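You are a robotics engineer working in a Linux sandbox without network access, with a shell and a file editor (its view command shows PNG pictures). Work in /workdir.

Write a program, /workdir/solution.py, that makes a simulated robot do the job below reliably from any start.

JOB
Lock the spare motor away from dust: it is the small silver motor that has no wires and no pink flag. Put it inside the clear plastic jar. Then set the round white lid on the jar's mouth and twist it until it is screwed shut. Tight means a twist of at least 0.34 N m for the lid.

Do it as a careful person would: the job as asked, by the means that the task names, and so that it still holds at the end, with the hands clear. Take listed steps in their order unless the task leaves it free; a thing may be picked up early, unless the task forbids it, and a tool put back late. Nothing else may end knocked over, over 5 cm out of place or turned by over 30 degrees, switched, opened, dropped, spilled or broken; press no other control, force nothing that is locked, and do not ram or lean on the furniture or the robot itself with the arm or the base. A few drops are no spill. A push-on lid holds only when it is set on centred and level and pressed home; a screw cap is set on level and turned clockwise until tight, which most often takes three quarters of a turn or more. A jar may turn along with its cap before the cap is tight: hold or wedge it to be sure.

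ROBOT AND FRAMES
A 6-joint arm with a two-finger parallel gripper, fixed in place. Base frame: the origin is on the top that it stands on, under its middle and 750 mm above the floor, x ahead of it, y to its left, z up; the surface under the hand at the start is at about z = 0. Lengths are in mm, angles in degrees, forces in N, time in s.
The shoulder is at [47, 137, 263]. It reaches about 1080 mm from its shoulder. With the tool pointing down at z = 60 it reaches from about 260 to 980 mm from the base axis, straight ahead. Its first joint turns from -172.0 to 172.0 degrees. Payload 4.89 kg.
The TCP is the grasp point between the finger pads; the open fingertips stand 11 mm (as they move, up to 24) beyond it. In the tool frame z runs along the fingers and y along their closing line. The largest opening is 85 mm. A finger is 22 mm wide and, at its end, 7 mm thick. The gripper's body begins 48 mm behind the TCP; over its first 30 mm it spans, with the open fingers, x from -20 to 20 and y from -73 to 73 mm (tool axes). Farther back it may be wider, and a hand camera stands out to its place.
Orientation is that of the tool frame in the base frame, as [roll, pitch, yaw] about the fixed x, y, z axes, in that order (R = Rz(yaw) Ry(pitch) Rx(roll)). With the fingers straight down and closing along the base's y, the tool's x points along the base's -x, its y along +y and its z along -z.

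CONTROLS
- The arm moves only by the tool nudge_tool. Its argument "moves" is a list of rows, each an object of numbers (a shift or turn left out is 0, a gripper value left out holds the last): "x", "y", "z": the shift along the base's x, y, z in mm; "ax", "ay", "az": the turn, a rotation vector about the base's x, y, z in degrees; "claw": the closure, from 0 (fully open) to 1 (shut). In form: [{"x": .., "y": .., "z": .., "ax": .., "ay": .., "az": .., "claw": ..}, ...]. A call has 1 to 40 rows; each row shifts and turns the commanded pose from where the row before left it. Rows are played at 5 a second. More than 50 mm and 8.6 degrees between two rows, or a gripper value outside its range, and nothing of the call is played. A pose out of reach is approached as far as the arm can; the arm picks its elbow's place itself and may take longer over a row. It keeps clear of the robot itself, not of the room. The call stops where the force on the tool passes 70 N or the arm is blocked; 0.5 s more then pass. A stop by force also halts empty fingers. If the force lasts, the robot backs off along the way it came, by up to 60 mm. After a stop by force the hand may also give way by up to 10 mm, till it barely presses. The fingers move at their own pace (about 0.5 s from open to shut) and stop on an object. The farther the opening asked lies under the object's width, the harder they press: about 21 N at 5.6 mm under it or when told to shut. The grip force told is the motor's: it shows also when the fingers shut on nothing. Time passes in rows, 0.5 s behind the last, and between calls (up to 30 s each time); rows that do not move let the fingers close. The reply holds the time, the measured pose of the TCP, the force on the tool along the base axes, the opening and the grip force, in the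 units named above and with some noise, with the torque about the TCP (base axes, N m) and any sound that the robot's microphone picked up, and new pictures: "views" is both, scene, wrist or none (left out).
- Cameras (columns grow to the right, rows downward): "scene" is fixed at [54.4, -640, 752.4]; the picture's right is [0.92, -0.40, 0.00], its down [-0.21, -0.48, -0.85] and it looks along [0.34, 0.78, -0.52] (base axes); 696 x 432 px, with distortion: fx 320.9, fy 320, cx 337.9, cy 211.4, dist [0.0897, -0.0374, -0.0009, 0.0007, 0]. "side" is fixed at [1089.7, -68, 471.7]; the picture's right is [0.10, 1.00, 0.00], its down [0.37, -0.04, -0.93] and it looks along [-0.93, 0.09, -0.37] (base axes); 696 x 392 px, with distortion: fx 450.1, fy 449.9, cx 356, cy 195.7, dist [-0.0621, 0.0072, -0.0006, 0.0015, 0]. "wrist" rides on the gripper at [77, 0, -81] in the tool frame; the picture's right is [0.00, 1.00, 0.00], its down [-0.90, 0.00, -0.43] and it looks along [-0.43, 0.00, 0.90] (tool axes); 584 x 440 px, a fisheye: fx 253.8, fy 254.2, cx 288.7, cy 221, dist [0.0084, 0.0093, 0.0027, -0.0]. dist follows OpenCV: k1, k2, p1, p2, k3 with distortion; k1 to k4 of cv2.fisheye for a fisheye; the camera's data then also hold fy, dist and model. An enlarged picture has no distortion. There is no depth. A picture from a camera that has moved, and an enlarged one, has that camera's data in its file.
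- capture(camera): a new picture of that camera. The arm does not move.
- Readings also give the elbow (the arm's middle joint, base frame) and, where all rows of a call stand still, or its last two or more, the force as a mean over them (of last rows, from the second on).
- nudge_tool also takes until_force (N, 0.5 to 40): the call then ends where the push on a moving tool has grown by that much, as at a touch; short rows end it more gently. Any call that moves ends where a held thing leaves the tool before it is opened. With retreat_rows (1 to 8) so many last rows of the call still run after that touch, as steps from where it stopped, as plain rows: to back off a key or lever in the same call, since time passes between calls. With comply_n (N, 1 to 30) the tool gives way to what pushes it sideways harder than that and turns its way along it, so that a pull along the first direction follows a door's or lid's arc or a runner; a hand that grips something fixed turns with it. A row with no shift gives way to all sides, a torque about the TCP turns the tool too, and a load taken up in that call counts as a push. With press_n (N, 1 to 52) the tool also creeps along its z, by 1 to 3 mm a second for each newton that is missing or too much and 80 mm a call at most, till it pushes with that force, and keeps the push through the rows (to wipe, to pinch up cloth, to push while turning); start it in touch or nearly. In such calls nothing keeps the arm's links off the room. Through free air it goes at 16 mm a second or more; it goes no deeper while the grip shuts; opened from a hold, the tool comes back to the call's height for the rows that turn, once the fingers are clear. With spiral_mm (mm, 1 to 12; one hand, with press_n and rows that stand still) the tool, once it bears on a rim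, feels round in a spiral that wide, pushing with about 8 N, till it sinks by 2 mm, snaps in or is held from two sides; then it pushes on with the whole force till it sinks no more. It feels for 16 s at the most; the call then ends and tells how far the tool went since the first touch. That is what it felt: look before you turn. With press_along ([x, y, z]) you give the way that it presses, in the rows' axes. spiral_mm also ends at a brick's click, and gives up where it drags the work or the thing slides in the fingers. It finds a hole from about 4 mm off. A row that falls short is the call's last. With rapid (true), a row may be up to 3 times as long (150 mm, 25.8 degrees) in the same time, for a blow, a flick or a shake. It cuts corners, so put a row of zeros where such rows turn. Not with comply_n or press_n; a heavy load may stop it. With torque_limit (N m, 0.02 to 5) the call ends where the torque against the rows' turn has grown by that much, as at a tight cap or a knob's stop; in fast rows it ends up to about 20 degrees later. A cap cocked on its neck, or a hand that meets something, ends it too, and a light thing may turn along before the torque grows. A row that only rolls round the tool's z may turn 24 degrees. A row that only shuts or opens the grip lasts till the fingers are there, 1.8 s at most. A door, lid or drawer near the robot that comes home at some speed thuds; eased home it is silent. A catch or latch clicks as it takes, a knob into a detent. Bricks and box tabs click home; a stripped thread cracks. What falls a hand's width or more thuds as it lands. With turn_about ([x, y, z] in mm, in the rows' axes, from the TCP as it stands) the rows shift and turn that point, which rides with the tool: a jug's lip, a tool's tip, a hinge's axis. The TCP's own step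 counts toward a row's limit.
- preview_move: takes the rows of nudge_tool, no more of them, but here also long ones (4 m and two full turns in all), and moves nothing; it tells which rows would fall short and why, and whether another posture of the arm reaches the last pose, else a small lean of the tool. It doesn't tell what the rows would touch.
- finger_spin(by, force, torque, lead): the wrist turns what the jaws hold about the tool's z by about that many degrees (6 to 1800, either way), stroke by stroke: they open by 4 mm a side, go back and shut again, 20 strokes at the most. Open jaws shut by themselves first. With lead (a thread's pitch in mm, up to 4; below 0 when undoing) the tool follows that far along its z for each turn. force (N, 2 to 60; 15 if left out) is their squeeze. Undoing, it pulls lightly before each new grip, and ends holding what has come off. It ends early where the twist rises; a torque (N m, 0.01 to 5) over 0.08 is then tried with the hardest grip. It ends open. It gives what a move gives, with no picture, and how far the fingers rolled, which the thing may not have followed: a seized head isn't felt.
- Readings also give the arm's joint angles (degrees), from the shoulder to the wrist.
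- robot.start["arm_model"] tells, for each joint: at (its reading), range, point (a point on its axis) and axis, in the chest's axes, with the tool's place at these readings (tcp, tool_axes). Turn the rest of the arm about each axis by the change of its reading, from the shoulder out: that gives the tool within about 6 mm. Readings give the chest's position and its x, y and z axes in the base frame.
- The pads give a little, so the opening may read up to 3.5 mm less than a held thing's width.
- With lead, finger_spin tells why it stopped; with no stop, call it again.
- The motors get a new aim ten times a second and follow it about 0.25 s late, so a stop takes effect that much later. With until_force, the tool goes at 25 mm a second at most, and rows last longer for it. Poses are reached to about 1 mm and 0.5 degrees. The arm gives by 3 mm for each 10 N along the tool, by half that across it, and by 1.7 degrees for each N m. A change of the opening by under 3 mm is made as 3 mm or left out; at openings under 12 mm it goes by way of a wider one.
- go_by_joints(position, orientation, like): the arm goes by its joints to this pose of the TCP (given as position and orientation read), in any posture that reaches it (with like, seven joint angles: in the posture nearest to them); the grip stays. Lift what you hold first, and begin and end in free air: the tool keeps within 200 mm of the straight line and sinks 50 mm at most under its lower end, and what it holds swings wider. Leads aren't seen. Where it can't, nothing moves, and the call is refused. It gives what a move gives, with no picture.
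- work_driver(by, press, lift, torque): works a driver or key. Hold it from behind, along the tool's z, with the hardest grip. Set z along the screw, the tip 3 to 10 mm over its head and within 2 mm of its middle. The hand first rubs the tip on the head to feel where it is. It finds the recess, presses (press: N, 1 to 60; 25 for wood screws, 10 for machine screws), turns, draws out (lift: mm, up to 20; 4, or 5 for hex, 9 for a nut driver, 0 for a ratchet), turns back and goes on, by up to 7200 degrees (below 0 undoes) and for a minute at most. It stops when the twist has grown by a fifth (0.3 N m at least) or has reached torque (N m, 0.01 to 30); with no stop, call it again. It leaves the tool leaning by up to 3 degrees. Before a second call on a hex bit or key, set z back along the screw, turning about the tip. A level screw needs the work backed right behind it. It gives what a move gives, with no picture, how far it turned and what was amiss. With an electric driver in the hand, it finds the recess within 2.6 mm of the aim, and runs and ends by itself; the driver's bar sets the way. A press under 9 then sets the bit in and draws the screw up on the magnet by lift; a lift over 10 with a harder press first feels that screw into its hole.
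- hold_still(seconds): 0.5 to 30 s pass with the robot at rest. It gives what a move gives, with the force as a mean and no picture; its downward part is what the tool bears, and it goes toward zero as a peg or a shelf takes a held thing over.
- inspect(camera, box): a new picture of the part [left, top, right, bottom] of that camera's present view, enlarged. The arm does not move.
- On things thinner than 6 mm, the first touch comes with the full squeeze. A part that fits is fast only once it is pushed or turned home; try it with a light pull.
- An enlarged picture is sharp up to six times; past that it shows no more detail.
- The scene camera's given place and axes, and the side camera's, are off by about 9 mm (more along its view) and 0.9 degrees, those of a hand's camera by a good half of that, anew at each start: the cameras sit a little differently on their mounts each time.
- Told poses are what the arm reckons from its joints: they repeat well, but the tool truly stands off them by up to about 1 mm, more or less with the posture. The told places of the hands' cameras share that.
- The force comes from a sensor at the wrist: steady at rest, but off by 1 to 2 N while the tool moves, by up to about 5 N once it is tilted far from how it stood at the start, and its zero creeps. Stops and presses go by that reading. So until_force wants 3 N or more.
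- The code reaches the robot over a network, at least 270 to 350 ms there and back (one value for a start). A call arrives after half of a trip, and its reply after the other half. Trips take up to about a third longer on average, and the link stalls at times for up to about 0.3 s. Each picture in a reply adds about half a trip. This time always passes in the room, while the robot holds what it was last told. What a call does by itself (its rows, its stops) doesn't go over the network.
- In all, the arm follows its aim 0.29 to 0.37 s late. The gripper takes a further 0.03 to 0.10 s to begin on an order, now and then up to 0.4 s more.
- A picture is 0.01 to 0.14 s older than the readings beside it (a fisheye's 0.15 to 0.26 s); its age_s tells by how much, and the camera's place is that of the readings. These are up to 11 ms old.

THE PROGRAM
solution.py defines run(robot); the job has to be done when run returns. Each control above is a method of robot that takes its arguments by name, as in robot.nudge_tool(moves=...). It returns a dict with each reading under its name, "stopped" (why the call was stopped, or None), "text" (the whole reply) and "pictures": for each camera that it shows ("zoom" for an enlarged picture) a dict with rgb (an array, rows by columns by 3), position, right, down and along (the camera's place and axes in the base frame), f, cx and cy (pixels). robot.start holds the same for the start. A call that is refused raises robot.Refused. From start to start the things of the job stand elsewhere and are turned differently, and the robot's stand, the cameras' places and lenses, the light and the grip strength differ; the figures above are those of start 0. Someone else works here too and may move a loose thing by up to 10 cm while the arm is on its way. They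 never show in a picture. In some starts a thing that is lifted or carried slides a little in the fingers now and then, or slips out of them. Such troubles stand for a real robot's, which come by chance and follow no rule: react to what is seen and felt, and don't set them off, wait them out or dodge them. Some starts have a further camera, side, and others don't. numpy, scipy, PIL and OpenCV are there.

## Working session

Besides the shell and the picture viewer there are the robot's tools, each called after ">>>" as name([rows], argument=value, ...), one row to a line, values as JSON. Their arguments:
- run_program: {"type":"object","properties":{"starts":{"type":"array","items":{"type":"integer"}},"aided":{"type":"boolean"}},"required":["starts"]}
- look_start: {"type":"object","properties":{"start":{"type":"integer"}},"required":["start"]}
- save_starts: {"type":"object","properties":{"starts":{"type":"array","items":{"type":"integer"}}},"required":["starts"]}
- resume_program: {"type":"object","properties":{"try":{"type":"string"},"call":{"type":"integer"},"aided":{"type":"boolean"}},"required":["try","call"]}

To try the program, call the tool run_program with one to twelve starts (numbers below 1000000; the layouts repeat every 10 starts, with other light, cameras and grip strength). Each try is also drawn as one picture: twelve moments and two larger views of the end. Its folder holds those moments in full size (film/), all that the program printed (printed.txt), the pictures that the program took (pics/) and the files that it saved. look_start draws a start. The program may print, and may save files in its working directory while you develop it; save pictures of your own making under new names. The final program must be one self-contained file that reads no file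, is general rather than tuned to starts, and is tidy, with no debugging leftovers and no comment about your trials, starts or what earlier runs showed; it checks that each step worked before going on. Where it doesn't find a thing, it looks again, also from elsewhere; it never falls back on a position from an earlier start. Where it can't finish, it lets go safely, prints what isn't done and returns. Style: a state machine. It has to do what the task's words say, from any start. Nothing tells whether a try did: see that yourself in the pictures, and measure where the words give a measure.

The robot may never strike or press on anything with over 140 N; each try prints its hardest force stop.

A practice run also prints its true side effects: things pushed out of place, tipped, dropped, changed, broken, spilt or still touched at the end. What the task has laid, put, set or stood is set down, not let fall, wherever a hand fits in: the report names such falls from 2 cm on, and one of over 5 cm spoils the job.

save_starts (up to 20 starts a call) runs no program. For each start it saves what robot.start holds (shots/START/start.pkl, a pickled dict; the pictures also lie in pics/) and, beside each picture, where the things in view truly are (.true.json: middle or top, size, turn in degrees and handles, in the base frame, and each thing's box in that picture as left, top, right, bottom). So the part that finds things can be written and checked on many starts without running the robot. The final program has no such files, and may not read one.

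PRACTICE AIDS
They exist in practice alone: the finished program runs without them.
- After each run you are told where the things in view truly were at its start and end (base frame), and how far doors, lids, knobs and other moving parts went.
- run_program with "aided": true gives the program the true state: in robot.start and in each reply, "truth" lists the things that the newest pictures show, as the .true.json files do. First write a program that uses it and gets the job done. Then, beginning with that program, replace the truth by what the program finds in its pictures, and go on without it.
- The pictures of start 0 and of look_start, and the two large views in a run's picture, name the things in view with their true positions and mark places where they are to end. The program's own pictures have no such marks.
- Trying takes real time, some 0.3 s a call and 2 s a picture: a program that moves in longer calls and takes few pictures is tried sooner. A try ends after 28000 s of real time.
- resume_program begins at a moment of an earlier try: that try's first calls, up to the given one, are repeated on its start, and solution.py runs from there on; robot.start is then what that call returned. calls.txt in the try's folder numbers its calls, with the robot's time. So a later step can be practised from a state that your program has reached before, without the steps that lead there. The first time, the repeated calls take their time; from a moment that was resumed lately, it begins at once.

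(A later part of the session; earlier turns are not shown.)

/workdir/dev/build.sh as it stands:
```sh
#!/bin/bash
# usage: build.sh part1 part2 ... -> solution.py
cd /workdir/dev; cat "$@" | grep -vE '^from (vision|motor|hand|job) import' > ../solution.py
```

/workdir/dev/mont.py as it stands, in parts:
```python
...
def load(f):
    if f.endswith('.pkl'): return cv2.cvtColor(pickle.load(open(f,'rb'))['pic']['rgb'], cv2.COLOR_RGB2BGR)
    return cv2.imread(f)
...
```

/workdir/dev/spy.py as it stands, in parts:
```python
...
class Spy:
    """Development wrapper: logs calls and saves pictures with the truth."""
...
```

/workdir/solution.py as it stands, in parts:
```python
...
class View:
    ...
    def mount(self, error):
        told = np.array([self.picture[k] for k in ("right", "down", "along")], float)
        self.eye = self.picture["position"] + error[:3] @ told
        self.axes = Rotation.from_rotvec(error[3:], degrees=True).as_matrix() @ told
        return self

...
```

View /workdir/v/a4.png

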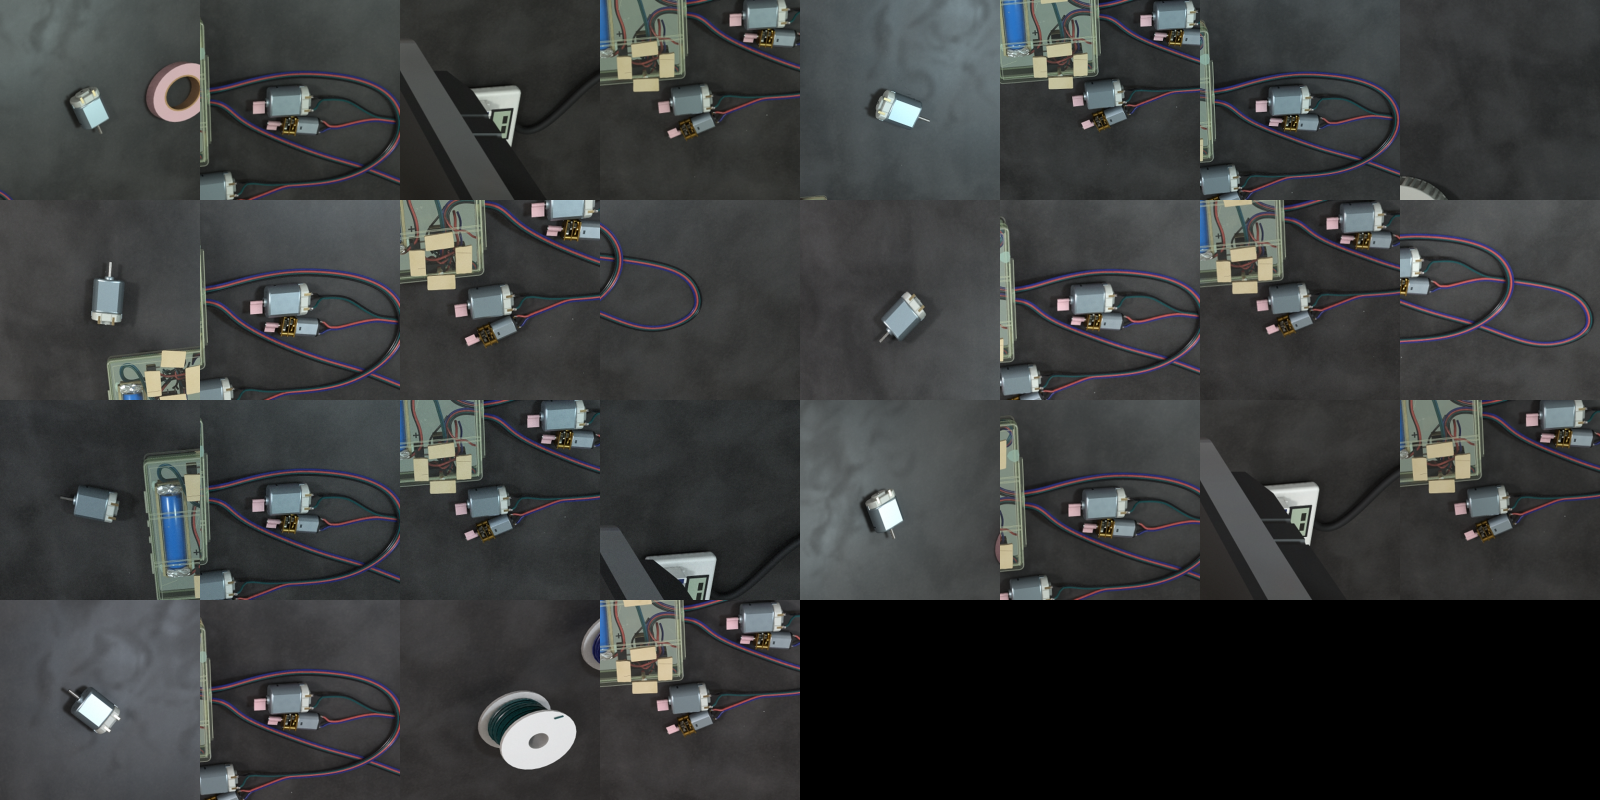

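```bash
cd /workdir && mkdir -p dev/old && cp dev/vision.py dev/motor.py dev/hand.py dev/old/ && cat > dev/vision.py <<'E'
"""Put the spare motor into the jar, set the lid on and screw it tight.

The job is a state machine (class Job). Everything is found with the hand's camera, which is first
calibrated on the lid. Lengths are in mm, angles in degrees, forces in N and torques in N m.
"""
from collections import Counter

import cv2
import numpy as np
from scipy.optimize import least_squares
from scipy.spatial.transform import Rotation

# The things; heights are over the bench.
MOTOR_WIDTH, MOTOR_HEIGHT = 20.0, 15.0
JAR_RADIUS, JAR_HEIGHT, JAR_FLOOR = 40.0, 98.0, 4.5
RING_RADIUS, RING_HEIGHT = 32.35, 83.4
LID_RADIUS, LID_HEIGHT = 33.7, 15.0
LID_TOP_SET_ON, LID_TOP_SHUT = 104.4, 101.5
THREAD_PITCH = 4.0

# The robot.
FULL_OPENING = 85.0
CAMERA_BACK = 77.0
WRIST_RANGE = 168.0
SINK_PER_NEWTON = 0.3

# The way of working.
TRAVEL_HEIGHT = 150.0
SURVEYS = (((470, -50, 380), 0), ((420, -260, 330), -30), ((450, 170, 330), 20), ((680, -80, 380), 0))
MOTOR_GRIP_HEIGHT, LID_GRIP_HEIGHT, MOTOR_RELEASE_HEIGHT = 28.0, 19.5, 80.0
RUN_PRESS, SEAT_TORQUE = 13.0, 0.12
TIGHTEN_PRESS, TIGHTEN_TORQUE = 50.0, 0.47
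TIGHTEN_TILT, TIGHTEN_OPENING = 76.0, 48.0
TIGHTEN_CONTACT = np.array([-11.0, 0.0, 21.5])
MOST_VISITS = 8

UP = np.array([0.0, 0.0, 1.0])


def unit(degrees):
    angle = np.radians(degrees)
    return np.stack([np.cos(angle), np.sin(angle), np.zeros_like(angle)], -1)


def at_height(point, height):
    return np.array([point[0], point[1], height], float)


def apart(a, b):
    return float(np.hypot(a[0] - b[0], a[1] - b[1]))


def nearest(angle, to):
    return to + (angle - to + 180) % 360 - 180


def peaks(score, spacing, count):
    score = np.nan_to_num(score, nan=-1.0).astype(np.float32)
    highest = cv2.dilate(score, np.ones((2 * spacing + 1,) * 2, np.uint8))
    found = np.argwhere((score >= highest) & (score > 0))
    return [tuple(index) for index in found[np.argsort(-score[tuple(found.T)])][:count]]


class View:
    """A picture and its camera; `error` is the camera's shift and turn on its mount."""

    def __init__(self, picture, error):
        self.picture = picture
        self.colour = np.log(picture["rgb"].astype(np.float32) + 8.0)
        self.grey = self.colour.mean(axis=2)
        self.remount(error)

    def remount(self, error):
        told = np.array([self.picture[key] for key in ("right", "down", "along")], float)
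        self.eye = self.picture["position"] + error[:3] @ told
        self.axes = Rotation.from_rotvec(error[3:], degrees=True).as_matrix() @ told
        return self

    def project(self, points):
        lens = self.picture
        x, y, z = np.moveaxis((points - self.eye) @ self.axes.T, -1, 0)
        if lens.get("model") == "fisheye":
            off_axis = np.hypot(x, y) + 1e-9
            angle = np.arctan2(off_axis, z)
            gain = angle * np.polyval([*lens["dist"][3::-1], 1], angle ** 2) / off_axis
        else:
            gain = 1 / np.maximum(z, 1e-3)
        return np.stack([lens["f"] * gain * x + lens["cx"], lens.get("fy", lens["f"]) * gain * y + lens["cy"]], -1)

    def sample(self, image, points):
        """The image's values where a grid of points is seen; NaN outside the picture."""
        pixels = np.clip(self.project(points), -1e4, 1e4).astype(np.float32)
        return cv2.remap(image, pixels, None, cv2.INTER_LINEAR, borderValue=(np.nan,) * 3)

    def top_view(self, centre, half, step):
        """The brightness of the level plane through `centre` as seen from above, and each pixel's place."""
        ticks = np.arange(-half, half + step / 2, step)
        x, y = np.meshgrid(ticks, ticks, indexing="ij")
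        points = np.stack([x, y, 0 * x], -1) + centre
        coarseness = step * self.picture["f"] / np.linalg.norm(centre - self.eye)
        image = cv2.GaussianBlur(self.grey, None, 0.4 * coarseness) if coarseness > 1.5 else self.grey
        return self.sample(image, points), points


def shifted(image, offset, margin):
    """The image without its margin, moved by `offset` pixels."""
    i, j = np.rint(offset[:2]).astype(int) + margin
    size = len(image) - 2 * margin
    return image[i:i + size, j:j + size]


class Circle:
    """A thing that is known by a level circle; `place` is where its centre was last seen."""

    zoom = 62.0

    def __init__(self):
        self.place = None
        self.outline = None

    def candidates(self, view, centre, reach, count):
        step = 1.0 if reach < 150 else 1.5
        margin = int(44 / step)
        top, points = view.top_view(at_height(centre, self.height), reach + margin * step, step)
        ways = unit(np.arange(0, 360, 7.5))
        score = 0.0
        for way in ways:
            vote = self.vote(lambda out: shifted(top, (self.radius + out) * way / step, margin))
            score = score + np.nan_to_num(np.clip(vote, -0.25, 1)) / len(ways)
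        score = cv2.GaussianBlur(score, None, 1.0)
        return [points[i + margin, j + margin] for i, j in peaks(score, int(20 / step), count)]

    def trace(self, view, centre, radius, band):
        """The points of the circle that are seen within `band` of the given one."""
        step = 0.1
        radii = radius + np.arange(-band - 4, band + 4, step)
        ways = unit(np.arange(360.0))
        rays = view.sample(view.grey, centre + ways[:, None] * radii[None, :, None])
        response, contrast = self.respond(np.exp(rays.reshape(-1, 3, len(radii)).mean(axis=1)), step)
        inside = np.flatnonzero(np.abs(radii - radius) <= band)
        best = inside[np.argmax(np.nan_to_num(response[:, inside], nan=-1e3), axis=1)]
        seen = (contrast[np.arange(len(best)), best] > 0.08) & (best > inside[0]) & (best < inside[-1])
        return (centre + ways[1::3] * radii[best, None])[seen]

    def fit(self, view, guess):
        """The centre and radius of the circle near `guess`, and the points that lie on it."""
        circle = np.array([*guess[:2], self.radius])
        for band in (5.0, 2.5, 1.2):
            points = self.trace(view, at_height(circle, self.height), circle[2], band)
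            if len(points) < 12:
                return guess, self.radius, points

            def misfit(c):
                return np.append(np.linalg.norm(points[:, :2] - c[:2], axis=1) - c[2], 0.02 * (c[2] - self.radius))

            circle = least_squares(misfit, circle, loss="cauchy", f_scale=band / 5).x
        return at_height(circle, self.height), circle[2], points[np.abs(misfit(circle)[:-1]) < 0.5]

    def measure(self, view, guess):
        """Note the place if enough of a circle of the right size is seen near `guess`."""
        for candidate in self.candidates(view, guess, 25, 1):
            centre, radius, outline = self.fit(view, candidate)
            if len(outline) >= 60 and abs(radius - self.radius) < 4.5:
                self.place, self.outline = centre, outline
                return True
        return False


class Lid(Circle):
    """The lid, known by the edge of its white top."""

    name, radius, height = "lid", LID_RADIUS, LID_HEIGHT

    @staticmethod
    def vote(brightness):
        return (np.minimum(brightness(-3), brightness(-12) + 0.2) - brightness(3.5)) / 0.5

    @staticmethod
    def respond(rays, step):
        rays = cv2.GaussianBlur(rays, (0, 1), 0.2 / step)
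        inner, outer = (np.roll(rays, round(out / step), axis=1) for out in (0.4, -0.4))
        return inner - outer, 1 - outer / inner


class Jar(Circle):
    """The clear jar, known by the white ring round its neck."""

    name, radius, height = "jar", RING_RADIUS, RING_HEIGHT

    @staticmethod
    def vote(brightness):
        return (brightness(0) - np.maximum(brightness(-4.5), brightness(4.5))) / 0.2

    @staticmethod
    def respond(rays, step):
        rays = cv2.GaussianBlur(rays, (0, 1), 0.8 / step)
        inner, outer = (np.roll(rays, round(out / step), axis=1) for out in (3.2, -3.2))
        return rays - (inner + outer) / 2, 1 - np.maximum(inner, outer) / rays


class Motor:
    """The spare motor; `place` is the middle of its flat top and `yaw` the way that its shaft points."""

    name, height, zoom = "spare motor", MOTOR_HEIGHT, 55.0
    BENCH, SIDE, TOP, CAP, SHAFT = PARTS = range(1, 6)

    def __init__(self):
        self.place = None
        self.yaw = 0.0

    def candidates(self, view, centre, reach, count):
        """Small bright things with bare bench round them."""
        step, margin = 1.5, 20
        top, points = view.top_view(at_height(centre, self.height - 4), reach + margin * step, step)
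        core = shifted(cv2.GaussianBlur(top, None, 4 / step), np.zeros(2), margin)
        soft = cv2.GaussianBlur(top, None, 2 / step)
        around = np.sort([shifted(soft, 23 * way / step, margin) for way in unit(np.arange(0, 360, 22.5))], axis=0)
        score = core - around[-5]
        return [points[i + margin, j + margin] + 4 * UP for i, j in peaks(score, int(18 / step), count)]

    def stencil(self, eye, yaw, step, half):
        """Labels of the motor's parts and the bench round it, as seen from `eye` on the level of its top."""
        circle = 10 * unit(np.arange(0, 360, 15))[:, :2]
        section = np.clip(circle, [-10, -7.5], [10, 7.5])
        parts = [(self.CAP, -14.5, -12.5, 0.5 * section), (self.CAP, -12.5, -7.5, section),
                 (self.SIDE, -7.5, 12.5, section), (self.SHAFT, 12.5, 22.5, 0.1 * circle)]
        along = eye @ unit(yaw)
        parts.sort(key=lambda part: -abs(np.clip(along, part[1], part[2]) - along))
        parts.append((self.TOP, -7.2, 11.8, [(-6.4, 7.5), (6.4, 7.5)]))
        labels = np.zeros((2 * half + 1,) * 2, np.uint8)
        axes = np.array([unit(yaw), unit(yaw + 90), UP])
        for label, start, end, outline in parts:
            corners = np.array([[x, y, z - 7.5] for x in (start, end) for y, z in outline]) @ axes
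            seen = eye + (corners - eye) * eye[2] / (eye[2] - corners[:, 2:])
            hull = cv2.convexHull(np.rint((seen[:, 1::-1] / step + half) * 16).astype(np.int32))
            cv2.fillConvexPoly(labels, hull, label, shift=4)
        gap = cv2.distanceTransform((labels == 0).astype(np.uint8), cv2.DIST_L2, 3) * step
        labels[(labels == 0) & (gap < 6)] = self.BENCH
        return labels

    def match(self, view, centre, reach, yaws, step):
        """The share of the picture's variance that the stencil explains at best, with that place and yaw."""
        half = int(38 / step)
        top, points = view.top_view(centre, reach + half * step, step)
        top = np.maximum(np.nan_to_num(top - np.nanmedian(top)), -0.15)
        best = (-1.0, centre, 0.0)
        for yaw in yaws:
            labels = self.stencil(view.eye - centre, yaw, step, half)
            masks = np.float32([labels == part for part in self.PARTS])
            area = masks.sum(axis=(1, 2))[:, None, None] + 1e-3
            mean = np.array([cv2.matchTemplate(top, mask, cv2.TM_CCORR) for mask in masks]) / area
            overall = (mean * area).sum(axis=0) / area.sum()
            variance = cv2.matchTemplate(top ** 2, masks.sum(axis=0), cv2.TM_CCORR) / area.sum() - overall ** 2
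            explained = (area * (mean - overall) ** 2).sum(axis=0) / area.sum()
            cap_is_white = np.clip((mean[self.CAP - 1] - mean[self.BENCH - 1]) / 0.3, 0, 1)
            score = cap_is_white * explained / (variance + 0.005)
            i, j = np.unravel_index(np.argmax(score), score.shape)
            if score[i, j] > best[0]:
                best = (float(score[i, j]), points[i + half, j + half], float(yaw))
        return best

    def fit(self, view, guess, reach):
        _, place, yaw = self.match(view, guess, reach, np.arange(0, 360, 10), 1.0)
        return self.match(view, place, 4.0, yaw + np.add.outer([0, 180], np.arange(-8, 9, 2)).ravel(), 0.4)

    @staticmethod
    def pink_area(view, place, yaw):
        """Square millimetres of pink along the motor's axis, where a wired motor has its flag."""
        along, across = np.meshgrid(np.arange(-18.0, 24), np.arange(-5.0, 6))
        strip = place - 6 * UP + along[..., None] * unit(yaw) + across[..., None] * unit(yaw + 90)
        colour = view.sample(view.colour, strip) - np.median(view.colour, axis=(0, 1))
        red, green, blue = np.moveaxis(np.nan_to_num(colour), -1, 0)
        return int(np.sum((red - green > 0.12) & (blue - green > 0.0) & (green > 0.2)))

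    def measure(self, view, guess):
        """Note the place if a motor with no flag is seen near `guess`."""
        score, place, yaw = self.fit(view, at_height(guess, self.height), 20)
        if score < 0.66 or self.pink_area(view, place, yaw) > 12:
            return False
        self.place, self.yaw = place, yaw
        return True


def fit_mount(sightings, centre, radius):
    """The camera's error on its mount, from one level circle seen from several poses, and the worst misfit."""
    rays = [(outline - view.eye) @ view.axes.T for view, outline in sightings]

    def misfits(guess):
        for (view, _), ray in zip(sightings, rays):
            ray = ray @ view.remount(guess[:6]).axes
            outline = view.eye + ray * (centre[2] - view.eye[2]) / ray[:, 2:]
            yield np.linalg.norm(outline[:, :2] - guess[6:], axis=1) - radius

    usual = np.array([5, 5, 10, 0.7, 0.7, 0.7])
    best = least_squares(lambda guess: np.concatenate([*misfits(guess), guess[:6] / usual]),
                         [0] * 6 + [*centre[:2]], loss="soft_l1", f_scale=0.5).x
    return best[:6], max(np.median(np.abs(misfit)) for misfit in misfits(best))
E
cat > dev/t7.py <<'E'
import sys,glob,pickle,json,time; sys.path.insert(0,'dev')
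from vision import *
np.set_printoptions(precision=2,suppress=True,linewidth=200)
Z=np.zeros(6)
for s in (2,5,6,7,8,9,11):
    S=[]; L=Lid(); J=Jar(); Mo=Motor()
    for f in sorted(glob.glob(f'runs/016_start{s}/d*_lid.pkl')):
        d=pickle.load(open(f,'rb')); v=View(d['pic'],Z)
        G=np.array(d['truth']['lid']['centre'])
        assert L.measure(v,G); S.append((v,L.outline))
    e,w=fit_mount(S,L.place,LID_RADIUS)
    d=pickle.load(open(glob.glob(f'runs/016_start{s}/*survey.pkl')[0],'rb')); v=View(d['pic'],e)
    M=np.array(d['truth']['spare motor']['centre'])
    print(s,round(w,2),[round(apart(c,M)) for c in Mo.candidates(v,np.array([500,0,0.]),350,6)],end=' ')
    for f in sorted(glob.glob(f'runs/016_start{s}/d*_cand.pkl')):
        d=pickle.load(open(f,'rb')); v=View(d['pic'],e); p=d['pic']
        ray=np.array([(292-p['cx'])/p['f'],(292-p['cy'])/p['f'],1])@v.axes; c=v.eye+ray*(15-v.eye[2])/ray[2]
        r=Mo.fit(v,c,22); print((round(r[0],2),Mo.pink_area(v,*r[1:])),end=' ')
    print()
for s in (1,2,3,4):
    for tag in ('mfar','m0','m1','m2','wired'):
        d=pickle.load(open(glob.glob(f'runs/015_start{s}/*{tag}.pkl')[0],'rb')); v=View(d['pic'],Z)
        for name in (['spare motor'] if tag!='wired' else ['near small motor','far small motor']):
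            r=Mo.fit(v,at_height(d['truth'][name]['centre'],15),14); print(tag,(round(r[0],2),Mo.pink_area(v,*r[1:])),end=' ')
    print()
E
python3 dev/t7.py
```

```text
2 0.19 [296, 330, 367, 4, 205, 132] (0.82, 0) (0.58, 64) (0.54, 0) (0.56, 13) 
5 0.11 [181, 2, 120, 330, 348, 103] (0.83, 0) (0.51, 14) (0.52, 62) (0.06, 0) 
6 0.2 [156, 6, 175, 323, 226, 290] (0.87, 0) (0.64, 2) (0.61, 64) (0.03, 0) 
7 0.15 [3, 305, 262, 478, 246, 479] (0.89, 0) (0.5, 64) (0.5, 0) (0.11, 23) 
8 0.17 [424, 448, 399, 150, 6, 159] (0.81, 0) (0.58, 59) (0.56, 62) (0.07, 0) 
9 0.15 [365, 439, 2, 134, 188, 260] (0.8, 0) (0.58, 63) (0.54, 0) (0.56, 17) 
11 0.17 [0, 152, 217, 217, 337, 188] (0.84, 0) (0.51, 64) (0.39, 0) (0.5, 0) 
mfar (0.84, 0) m0 (0.87, 0) m1 (0.78, 0) m2 (0.79, 0) wired (0.5, 0) wired (0.5, 65) 
mfar (0.79, 0) m0 (0.81, 0) m1 (0.72, 0) m2 (0.47, 0) wired (0.54, 68) wired (0.54, 63) 
mfar (0.87, 0) m0 (0.88, 0) m1 (0.87, 0) m2 (0.78, 0) wired (0.49, 0) wired (0.51, 64) 
mfar (0.83, 0) m0 (0.86, 0) m1 (0.85, 0) m2 (0.76, 0) wired (0.49, 0) wired (0.51, 61) 
```

```bash
cd /workdir && python3 - <<'E'
s=open('dev/vision.py').read()
s=s.replace('''        around = np.sort([shifted(soft, 23 * way / step, margin) for way in unit(np.arange(0, 360, 22.5))], axis=0)
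        score = core - around[-5]
''','''        around = np.array([shifted(soft, 23 * way / step, margin) for way in unit(np.arange(0, 360, 22.5))])
        score = core - around.mean(axis=0) - 2 * around.std(axis=0)
''')
a=s.index('    @staticmethod\n    def pink_area'); b=s.index('    def measure(self, view, guess):\n        """Note the place if a motor')
s=s[:a]+'''    @staticmethod
    def has_flag(view, place):
        """Whether a small pink patch lies at the motor."""
        half = 45
        _, points = view.top_view(place - 6 * UP, half, 1.0)
        colour = view.sample(view.colour, points)
        red, green, blue = np.moveaxis(np.nan_to_num(colour - np.nanmedian(colour, axis=(0, 1))), -1, 0)
        pink = np.uint8((red - green > 0.08) & (blue - green > -0.04) & (green > 0.3))
        _, _, stats, middles = cv2.connectedComponentsWithStats(cv2.morphologyEx(pink, cv2.MORPH_OPEN, np.ones((3, 3))))
        areas = stats[1:, cv2.CC_STAT_AREA]
        Motor.dbg = [(int(a), round(float(np.hypot(*(m - half))))) for a, m in zip(areas, middles[1:])]
        return bool(np.any((areas > 20) & (areas < 150) & (np.linalg.norm(middles[1:] - half, axis=1) < 28)))

'''+s[b:]
s=s.replace("self.pink_area(view, place, yaw) > 12","self.has_flag(view, place)")
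open('dev/vision.py','w').write(s)
s=open('dev/t7.py').read().replace("Mo.pink_area(v,*r[1:])","int(Mo.has_flag(v,r[1])),Motor.dbg")
open('dev/t7.py','w').write(s)
E
python3 dev/t7.py
```

```text
2 0.19 [1, 298, 134, 205, 367, 114] (0.82, 0, []) (0.58, 1, [(72, 19), (42, 18)]) (0.54, 0, []) (0.56, 1, [(16, 56), (70, 21), (48, 29)]) 
5 0.11 [2, 122, 189, 328, 346, 308] (0.83, 0, []) (0.51, 1, [(21, 56), (68, 21), (46, 29)]) (0.52, 1, [(70, 19), (43, 18)]) (0.06, 0, []) 
6 0.2 [6, 162, 175, 350, 225, 268] (0.87, 0, []) (0.64, 1, [(67, 19), (44, 19)]) (0.61, 1, [(12, 57), (69, 19), (43, 28)]) (0.03, 0, []) 
7 0.15 [5, 263, 304, 478, 323, 374] (0.89, 0, []) (0.5, 1, [(70, 19), (46, 18)]) (0.5, 1, [(71, 26), (50, 24)]) (0.11, 0, []) 
8 0.17 [6, 169, 152, 419, 421, 313] (0.81, 0, []) (0.58, 1, [(72, 19), (41, 18)]) (0.56, 1, [(8, 58), (72, 19), (49, 28)]) (0.07, 0, []) 
9 0.15 [2, 367, 190, 259, 439, 409] (0.8, 0, []) (0.58, 1, [(72, 19), (42, 18)]) (0.54, 0, []) (0.56, 1, [(19, 56), (70, 21), (43, 29)]) 
11 0.17 [2, 152, 217, 335, 237, 196] (0.84, 0, []) (0.51, 1, [(71, 19), (41, 18)]) (0.39, 0, []) (0.5, 1, [(69, 26), (45, 25)]) 
mfar (0.84, 0, []) m0 (0.87, 0, []) m1 (0.78, 0, []) m2 (0.79, 0, []) wired (0.5, 1, [(72, 25), (50, 24)]) wired (0.5, 1, [(73, 18), (46, 18)]) 
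mfar (0.79, 0, [(26, 46)]) m0 (0.81, 0, [(56, 45)]) m1 (0.72, 0, [(90, 45)]) m2 (0.47, 0, [(59, 59)]) wired (0.54, 1, [(27, 56), (70, 18), (47, 27)]) wired (0.54, 1, [(72, 18), (42, 18)]) 
mfar (0.87, 0, []) m0 (0.88, 0, []) m1 (0.87, 0, []) m2 (0.78, 0, []) wired (0.49, 1, [(71, 26), (50, 24)]) wired (0.51, 1, [(70, 19), (47, 18)]) 
mfar (0.83, 0, []) m0 (0.86, 0, []) m1 (0.85, 0, []) m2 (0.76, 0, []) wired (0.49, 1, [(67, 26), (50, 24)]) wired (0.51, 1, [(70, 19), (43, 18)]) 
```

```bash
cd /workdir && sed -i 's/axis=1) < 28)))/axis=1) < 30)))/; /Motor.dbg = /d' dev/vision.py && cat > dev/hand.py <<'E'
from vision import *


def attitude(yaw, tilt=0.0):
    """The tool pointing down, leant by `tilt` about its closing line and turned by `yaw`."""
    return Rotation.from_euler("yz", [180 + tilt, yaw], degrees=True)


def arm_heading(position):
    """The yaw at which the wrist's last joint is in the middle of its range, over this position."""
    radius = max(np.hypot(*position[:2]), 200.0)
    return np.degrees(np.arctan2(position[1], position[0]) - np.arcsin(135 / radius))


class Hand:
    """The arm, its gripper and its camera."""

    def __init__(self, robot):
        self.robot = robot
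        self.note(robot.start)
        self.lens = dict(robot.start["pictures"]["wrist"])
        self.camera_axes = {key: self.rotation.inv().apply(self.lens[key]) for key in ("right", "down", "along")}
        self.camera_place = self.rotation.inv().apply(self.lens["position"] - self.position)
        self.mount_error = np.zeros(6)

    def note(self, reading):
        self.position = np.array(reading["position"], float)
        self.rotation = Rotation.from_euler("xyz", reading["orientation"], degrees=True)
        self.opening = reading["opening"]
        self.support = reading["contact_force"][2]
        self.stopped = reading["stopped"]
        joints = reading["joint angles"]
        closing_line, pointing = self.rotation.apply([[0, 1, 0], [0, 0, 1]])
        self.yaw = nearest(np.degrees(np.arctan2(-closing_line[0], closing_line[1])), joints[0] - joints[-1])
        self.tilt = np.degrees(np.arctan2(-pointing @ unit(self.yaw), -pointing[2]))

    def play(self, rows, **options):
        """Play the rows; True if they ran to their end."""
        for first in range(0, len(rows), 40):
            self.note(self.robot.nudge_tool(moves=rows[first:first + 40], **options))
            if self.stopped:
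                return False
        return True

    def move(self, position, yaw=None, tilt=0.0, step=45.0, **options):
        """Go there along a straight line; True if nothing ended the move early."""
        yaw = self.yaw if yaw is None else yaw
        shift = np.asarray(position, float) - self.position
        amiss = (attitude(self.yaw, self.tilt).inv() * self.rotation).as_rotvec()
        swing = np.hypot(yaw - self.yaw, tilt - self.tilt) + np.degrees(np.linalg.norm(amiss))
        count = int(max(np.linalg.norm(shift) / step, swing / 8.4)) + 1
        rows, before = [], self.rotation
        for share in np.arange(1, count + 1) / count:
            after = attitude(self.yaw + share * (yaw - self.yaw), self.tilt + share * (tilt - self.tilt))
            after = after * Rotation.from_rotvec(amiss * (1 - share))
            turn = (after * before.inv()).as_rotvec(degrees=True)
            rows.append(dict(zip(("x", "y", "z", "ax", "ay", "az"), map(float, [*shift / count, *turn]))))
            before = after
        return self.play(rows + ([] if options else [{}]), **options)

    def rise(self, height=TRAVEL_HEIGHT):
        return self.position[2] > height - 3 or self.move(at_height(self.position, height), tilt=self.tilt, step=30)

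    def travel(self, position, yaw, tilt=0.0):
        """Go there over everything on the bench; True on arrival."""
        far = apart(position, self.position) > 40 or abs(yaw - self.yaw) > 20
        if far and not (self.rise() and self.move(at_height(position, max(position[2], TRAVEL_HEIGHT)), yaw, tilt)):
            return False
        if np.linalg.norm(self.position - position) > 0.6 or not far:
            self.move(position, yaw, tilt, step=30)
        return not self.stopped and np.linalg.norm(self.position - position) < 4

    def feel_down(self, position, force=4.0):
        """Sink gently to the position; True if something was touched on the way."""
        self.move(position, tilt=self.tilt, step=4, until_force=force)
        return bool(self.stopped)

    def press(self, force):
        """Press on what the tool touches with about this force."""
        for _ in range(4):
            missing = force - self.support
            if abs(missing) < max(1.5, 0.05 * force):
                break
            depth = float(np.clip(0.65 * SINK_PER_NEWTON * missing, -8, 8))
            if not self.play([{"z": -depth / 4}] * 4 + [{}]):
                return False
        return abs(force - self.support) < max(3, 0.1 * force)

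    def set_opening(self, width):
        self.play([{"claw": 1 - width / FULL_OPENING}, {}])

    def holds(self, width):
        return abs(self.opening - width) < 4

    def look(self, target=None, half=None):
        """The camera's whole picture, or an enlarged one that spans `half` mm round `target`."""
        if target is not None:
            self.lens.update({key: self.rotation.apply(axis) for key, axis in self.camera_axes.items()},
                             position=self.position + self.rotation.apply(self.camera_place))
            whole = View(self.lens, self.mount_error)
            size = self.lens["f"] * half / np.linalg.norm(target - whole.eye)
            corners = whole.project(target) + [[-size], [size]]
            box = np.clip(corners, 0, whole.grey.shape[::-1]).astype(int)
            if np.min(box[1] - box[0]) > 20:
                reply = self.robot.inspect(camera="wrist", box=box.ravel().tolist())
                return View(reply["pictures"]["zoom"], self.mount_error)
        return View(self.robot.capture(camera="wrist")["pictures"]["wrist"], self.mount_error)
E
cat > dev/job.py <<'E'
from hand import *


class Job:
    """The state machine: each state is a method that returns the next state, or None at the end."""

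    def __init__(self, robot):
        self.hand = Hand(robot)
        self.motor, self.jar, self.lid = Motor(), Jar(), Lid()
        self.to_do = ["the motor is not in the jar", "the lid is not on the jar", "the lid is not tight"]
        self.lid_offset = 0.0

    def run(self):
        visits = Counter()
        state = self.calibrate
        while state is not None and visits[state] < MOST_VISITS:
            visits[state] += 1
            print("state:", state.__name__.replace("_", " "))
            try:
                state = state()
            except self.hand.robot.Refused as refusal:
                print("refused:", refusal)
        return state is None

    # Finding things

    def see(self, thing, reach=160):
        """Measure the thing from where the hand is: at its last place, else wherever it shows near there."""
        if thing.measure(self.hand.look(thing.place, thing.zoom), thing.place):
            return True
        return self.spot(thing, thing.place, reach)

    def spot(self, thing, centre, reach):
        for guess in thing.candidates(self.hand.look(), centre, reach, 4):
            if thing.measure(self.hand.look(guess, thing.zoom), guess):
                return True
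        return False

    def search(self, thing):
        """Look for the thing all over the bench, from one viewpoint after another."""
        for position, yaw in SURVEYS:
            if self.hand.travel(np.array(position, float), yaw) and self.spot(thing, np.array(position), 400):
                return True
        print("not found:", thing.name)
        return False

    def home_in(self, thing, height, yaw, beyond=0.0):
        """Bring the hand over the thing, or so far beyond it, until a look finds it where it was expected."""
        for _ in range(4):
            expected = thing.place
            if not self.hand.travel(at_height(expected + beyond * unit(yaw), height), yaw) or not self.see(thing):
                return False
            if apart(thing.place, expected) < 3:
                return True
        return False

    def locate(self, thing):
        """Find the thing and measure it with the camera straight above it."""
        def look_down():
            return self.home_in(thing, TRAVEL_HEIGHT, arm_heading(thing.place), CAMERA_BACK)

        return (thing.place is not None and look_down()) or (self.search(thing) and look_down())

    def grip_yaw(self, place, yaws, wanted, half_span):
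        """Of these yaws, one that the wrist reaches and that keeps the hand clear of the jar."""
        def cost(yaw):
            across = np.linspace(-half_span, half_span, 7)[:, None] * unit(yaw + 90)
            parts = place + np.vstack([across, -CAMERA_BACK * unit(yaw)])
            gap = min(apart(part, self.jar.place) for part in parts) - JAR_RADIUS - 30
            return abs(yaw - wanted) + 100 * max(0.0, -gap)

        return min((yaw for yaw in yaws if abs(yaw - arm_heading(place)) < WRIST_RANGE), key=cost)

    # States

    def calibrate(self):
        """Find how the camera sits on its mount, from the lid as seen with the hand turned all round."""
        hand, lid = self.hand, self.lid
        hand.set_opening(FULL_OPENING)
        if not self.search(lid):
            return self.calibrate
        heading, sightings = arm_heading(lid.place), []
        for turn, height, beyond in ((0, 230, CAMERA_BACK), (-110, 230, 0), (-110, 150, 0), (0, 150, 0), (110, 150, 0)):
            hand.travel(at_height(lid.place + beyond * unit(heading + turn), height), heading + turn)
            view = hand.look(lid.place, lid.zoom)
            if not lid.measure(view, lid.place):
                return self.calibrate
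            sightings.append((view, lid.outline))
        error, misfit = fit_mount(sightings, lid.place, lid.radius)
        if misfit > 0.5:
            return self.calibrate
        hand.mount_error = error
        return self.find_things

    def find_things(self):
        hand = self.hand
        if not (self.search(self.jar) and self.search(self.motor)):
            return self.find_things
        return self.pick_motor

    def pick_motor(self):
        hand, motor = self.hand, self.motor
        hand.rise()
        hand.set_opening(MOTOR_WIDTH + 16)
        if not self.locate(motor):
            return self.check_motor
        if apart(motor.place, self.jar.place) < JAR_RADIUS:
            return self.check_motor
        yaws = motor.yaw + 180 * np.arange(-4, 3)
        yaw = self.grip_yaw(motor.place, yaws, arm_heading(motor.place), 35)
        planned = motor.place
        if not self.home_in(motor, 65, yaw) or apart(motor.place, planned) > 6:
            return self.pick_motor
        grip = motor.place + 2 * unit(motor.yaw)
        hand.move(at_height(grip, 48), nearest(2 * motor.yaw, 2 * yaw) / 2, step=15)
        if hand.feel_down(at_height(grip, MOTOR_GRIP_HEIGHT)):
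            return self.pick_motor
        hand.set_opening(0)
        if not hand.holds(MOTOR_WIDTH):
            hand.set_opening(MOTOR_WIDTH + 16)
            return self.pick_motor
        hand.rise()
        return self.put_motor

    def put_motor(self):
        hand, jar = self.hand, self.jar
        hand.look(hand.position - 20 * UP, 40)
        yaw = arm_heading(jar.place)
        over_jar = hand.holds(MOTOR_WIDTH) and self.locate(jar) and self.home_in(jar, 138, yaw, 20)
        if over_jar:
            hand.move(at_height(jar.place, 138))
            hand.look(hand.position - 20 * UP, 40)
        if not hand.holds(MOTOR_WIDTH):
            return self.check_motor
        if not over_jar:
            return self.put_motor
        hand.feel_down(at_height(jar.place, MOTOR_RELEASE_HEIGHT))
        if hand.position[2] > MOTOR_RELEASE_HEIGHT + 10:
            hand.rise()
            return self.put_motor
        hand.play([{"z": 1.0}, {"claw": 1 - (MOTOR_WIDTH + 5) / FULL_OPENING}, {}, {}])
        hand.rise()
        return self.check_motor

    def check_motor(self):
        """Look down into the jar for the motor."""
        hand, jar = self.hand, self.jar
        if not self.locate(jar):
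            return self.check_motor
        floor = at_height(jar.place, JAR_FLOOR + MOTOR_HEIGHT)
        score, place, _ = self.motor.fit(hand.look(floor, 60), floor, 26)
        print("motor score", score, place - floor)
        if score < 0.45 or apart(place, floor) > JAR_RADIUS - 8:
            self.motor.place = None
            return self.pick_motor
        self.to_do = self.to_do[-2:]
        return self.pick_lid

    def pick_lid(self):
        hand, lid = self.hand, self.lid
        hand.rise()
        hand.set_opening(FULL_OPENING)
        lid.height = LID_HEIGHT
        if not self.locate(lid):
            return self.pick_lid
        yaw = self.grip_yaw(lid.place, np.arange(-360, 360, 10), arm_heading(self.jar.place) + 140, 55)
        planned = lid.place
        if not self.home_in(lid, 55, yaw) or apart(lid.place, planned) > 6:
            return self.pick_lid
        hand.move(at_height(lid.place, 36), step=15)
        if hand.feel_down(at_height(lid.place, LID_GRIP_HEIGHT)):
            return self.pick_lid
        hand.set_opening(0)
        if not hand.holds(2 * LID_RADIUS):
            hand.set_opening(FULL_OPENING)
            return self.pick_lid
        self.lid_below = hand.position[2] - LID_HEIGHT
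        hand.look(hand.position - 5 * UP, 55)
        hand.rise()
        return self.set_lid

    def set_lid(self):
        hand, jar = self.hand, self.jar
        hand.look(hand.position - 5 * UP, 55)
        yaw = arm_heading(jar.place) + 140
        over_jar = hand.holds(2 * LID_RADIUS) and self.home_in(jar, 132, yaw, 40)
        hand.look(hand.position - 5 * UP, 55)
        if not hand.holds(2 * LID_RADIUS):
            return self.pick_lid
        if not over_jar:
            self.locate(jar)
            return self.set_lid
        hand.move(at_height(jar.place, 128), step=20)
        hand.look(hand.position - 5 * UP, 55)
        seated = LID_TOP_SET_ON + self.lid_below
        touched = hand.feel_down(at_height(jar.place, seated - 6), 5)
        print("lid touch", touched, hand.position[2] - seated)
        if not touched or hand.position[2] > seated + 3:
            hand.rise()
            return self.set_lid
        self.to_do = self.to_do[-1:]
        return self.run_down

    def run_down(self):
        """Turn the held lid clockwise down its thread, pressing so that the jar stays, until it seats."""
        hand = self.hand
        hand.press(RUN_PRESS)
        start = hand.yaw
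        count = int((hand.yaw - arm_heading(hand.position) + WRIST_RANGE) / 8)
        hand.play([{"az": -8.0, "z": -THREAD_PITCH * 8 / 360}] * count, torque_limit=SEAT_TORQUE)
        print("turned", start - hand.yaw, hand.stopped)
        self.lid.height = LID_TOP_SHUT
        self.lid.place = at_height(hand.position, LID_TOP_SHUT)
        hand.set_opening(FULL_OPENING)
        hand.rise()
        return self.tighten

    def tighten(self):
        """Lay the fingers on the lid, press so that the bench holds the jar, and turn to the torque."""
        hand, lid = self.hand, self.lid
        hand.set_opening(TIGHTEN_OPENING)
        if not self.locate(lid):
            return self.tighten
        for stroke in range(5):
            yaw = arm_heading(lid.place) + 25
            arm = attitude(yaw, TIGHTEN_TILT).apply(TIGHTEN_CONTACT)
            if stroke == 0:
                hand.move(lid.place + 45 * UP - arm, yaw, TIGHTEN_TILT)
                hand.look(lid.place, lid.zoom)
            hand.move(lid.place + 7 * UP - arm, yaw, TIGHTEN_TILT, step=15)
            touched = hand.feel_down(lid.place - 6 * UP - arm)
            print("tighten touch", touched, hand.position + arm - lid.place)
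            if not touched or not hand.press(TIGHTEN_PRESS):
                hand.rise()
                return self.tighten
            start = hand.yaw
            hand.play([{"az": -2.0}] * 20, turn_about=arm.tolist(), torque_limit=TIGHTEN_TORQUE)
            print("stroke", start - hand.yaw, hand.stopped)
            tight = hand.stopped and start - hand.yaw < 8
            hand.move(hand.position + 25 * UP, tilt=hand.tilt, step=10)
            if tight:
                self.to_do = []
                break
        hand.rise(190)
        hand.move(at_height(lid.place + 60 * unit(hand.yaw), 220), arm_heading(lid.place))
        return None


def run(robot):
    job = Job(robot)
    job.run()
    print("not done: " + ", ".join(job.to_do) if job.to_do else "done")
E
cat >> dev/spy.py <<'E'


def wrap():
    global run, print
    import builtins, sys
    inner = run
    spy = [None]

    def logged(*a, **k):
        if 'file' in k or spy[0] is None:
            return builtins.print(*a, **k)
        if a and a[0] == 'state:':
            spy[0].tag = a[1].replace(' ', '_')
        builtins.print('##', *a, file=spy[0].log, flush=True)
        if a and (a[0] == 'done' or str(a[0]).startswith('not')):
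            builtins.print(*a)

    def outer(robot):
        np.set_printoptions(precision=1, suppress=True)
        spy[0] = Spy(robot)
        inner(spy[0])
    run, print = outer, logged


wrap()
E
dev/build.sh vision.py hand.py job.py spy.py && python3 -c "import solution"
```

```text
(no output)
```

>>> run_program(starts=[0], aided=true)

```text
start 0: the program ran to its end; ended at 173 s after 100 calls; force stops 0; side effects: none; picture: runs/017_start0/film.png
truly, at the start (base frame, mm): spare motor middle [369.0, 73.0, 8.0], turned -39.0 degrees; parts jar middle [299.0, -161.0, 49.0], turned -100.0 degrees; green and black wire middle [587.0, 130.0, 3.0]; blue and red wire middle [588.0, 129.0, 3.0]; blue and red wire middle [574.0, 96.0, 3.0]; green and black wire middle [573.0, 94.0, 4.0]; far gear motor middle [572.0, 86.0, 5.0], turned 176.0 degrees; far small motor middle [554.0, 75.0, 8.0], turned -176.0 degrees; right pad forward key middle [583.0, 6.0, 25.0], slid to -0.0 (shut 0.0, open 2.0); near small motor middle [617.0, 31.0, 8.0], turned -172.0 degrees; near small motor flag middle [617.0, 26.0, 8.0], turned to -0.0 degrees (shut 0.0, open 360.0); right pad outer key middle [597.0, -7.0, 25.0], slid to -0.0 (shut 0.0, open 2.0); wire spool middle [650.0, 350.0, 14.0], turned 120.0 degrees; near gear motor middle [636.0, 37.0, 5.0], turned -154.0 degrees; right pad inner key middle [572.0, -9.0, 25.0], slid to -0.0 (shut 0.0, open 2.0); left pad forward key middle [517.0, -2.0, 25.0], slid to -0.0 (shut 0.0, open 2.0)
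truly, at the end (base frame, mm): spare motor middle [299.0, -160.0, 12.0], turned -146.0 degrees; parts jar middle [298.0, -162.0, 49.0], turned -102.0 degrees; lid middle [298.0, -162.0, 94.0], turned 93.0 degrees; left pad outer key middle [504.0, -16.0, 25.0], slid to -0.0 (shut 0.0, open 2.0); left pad reverse key middle [519.0, -29.0, 25.0], slid to -0.0 (shut 0.0, open 2.0); left pad forward key middle [517.0, -2.0, 25.0], slid to -0.0 (shut 0.0, open 2.0); left pad inner key middle [532.0, -15.0, 25.0], slid to -0.0 (shut 0.0, open 2.0); lithium cell middle [553.0, -40.0, 9.0], turned 6.0 degrees; remote control lid middle [550.0, -20.0, 20.0], turned to -0.0 degrees (shut 0.0, open 125.0); remote control middle [551.0, -18.0, 10.0], turned 6.0 degrees; right pad inner key middle [572.0, -9.0, 25.0], slid to -0.0 (shut 0.0, open 2.0); right pad reverse key middle [585.0, -22.0, 25.0], slid to -0.0 (shut 0.0, open 2.0); right pad forward key middle [583.0, 6.0, 25.0], slid to -0.0 (shut 0.0, open 2.0); right pad outer key middle [597.0, -7.0, 25.0], slid to -0.0 (shut 0.0, open 2.0); bottle cap middle [291.0, 130.0, 10.0], turned 30.0 degrees; far small motor flag middle [554.0, 70.0, 8.0], turned to 0.0 degrees (shut 0.0, open 360.0)
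truly, parts that move: right pad forward key slides from 0 (shut) to 2 (open) mm: -0 at the start, -0 to -0 on the way, -0 at the end; near small motor flag turns from 0 (shut) to 360 (open) degrees: -0 at the start, -0 to -0 on the way, -0 at the end; right pad outer key slides from 0 (shut) to 2 (open) mm: -0 at the start, -0 to -0 on the way, -0 at the end; right pad inner key slides from 0 (shut) to 2 (open) mm: -0 at the start, -0 to -0 on the way, -0 at the end; left pad forward key slides from 0 (shut) to 2 (open) mm: -0 at the start, -0 to -0 on the way, -0 at the end; left pad outer key slides from 0 (shut) to 2 (open) mm: -0 at the start, -0 to -0 on the way, -0 at the end; left pad reverse key slides from 0 (shut) to 2 (open) mm: -0 at the start, -0 to -0 on the way, -0 at the end; left pad inner key slides from 0 (shut) to 2 (open) mm: -0 at the start, -0 to -0 on the way, -0 at the end
done
```

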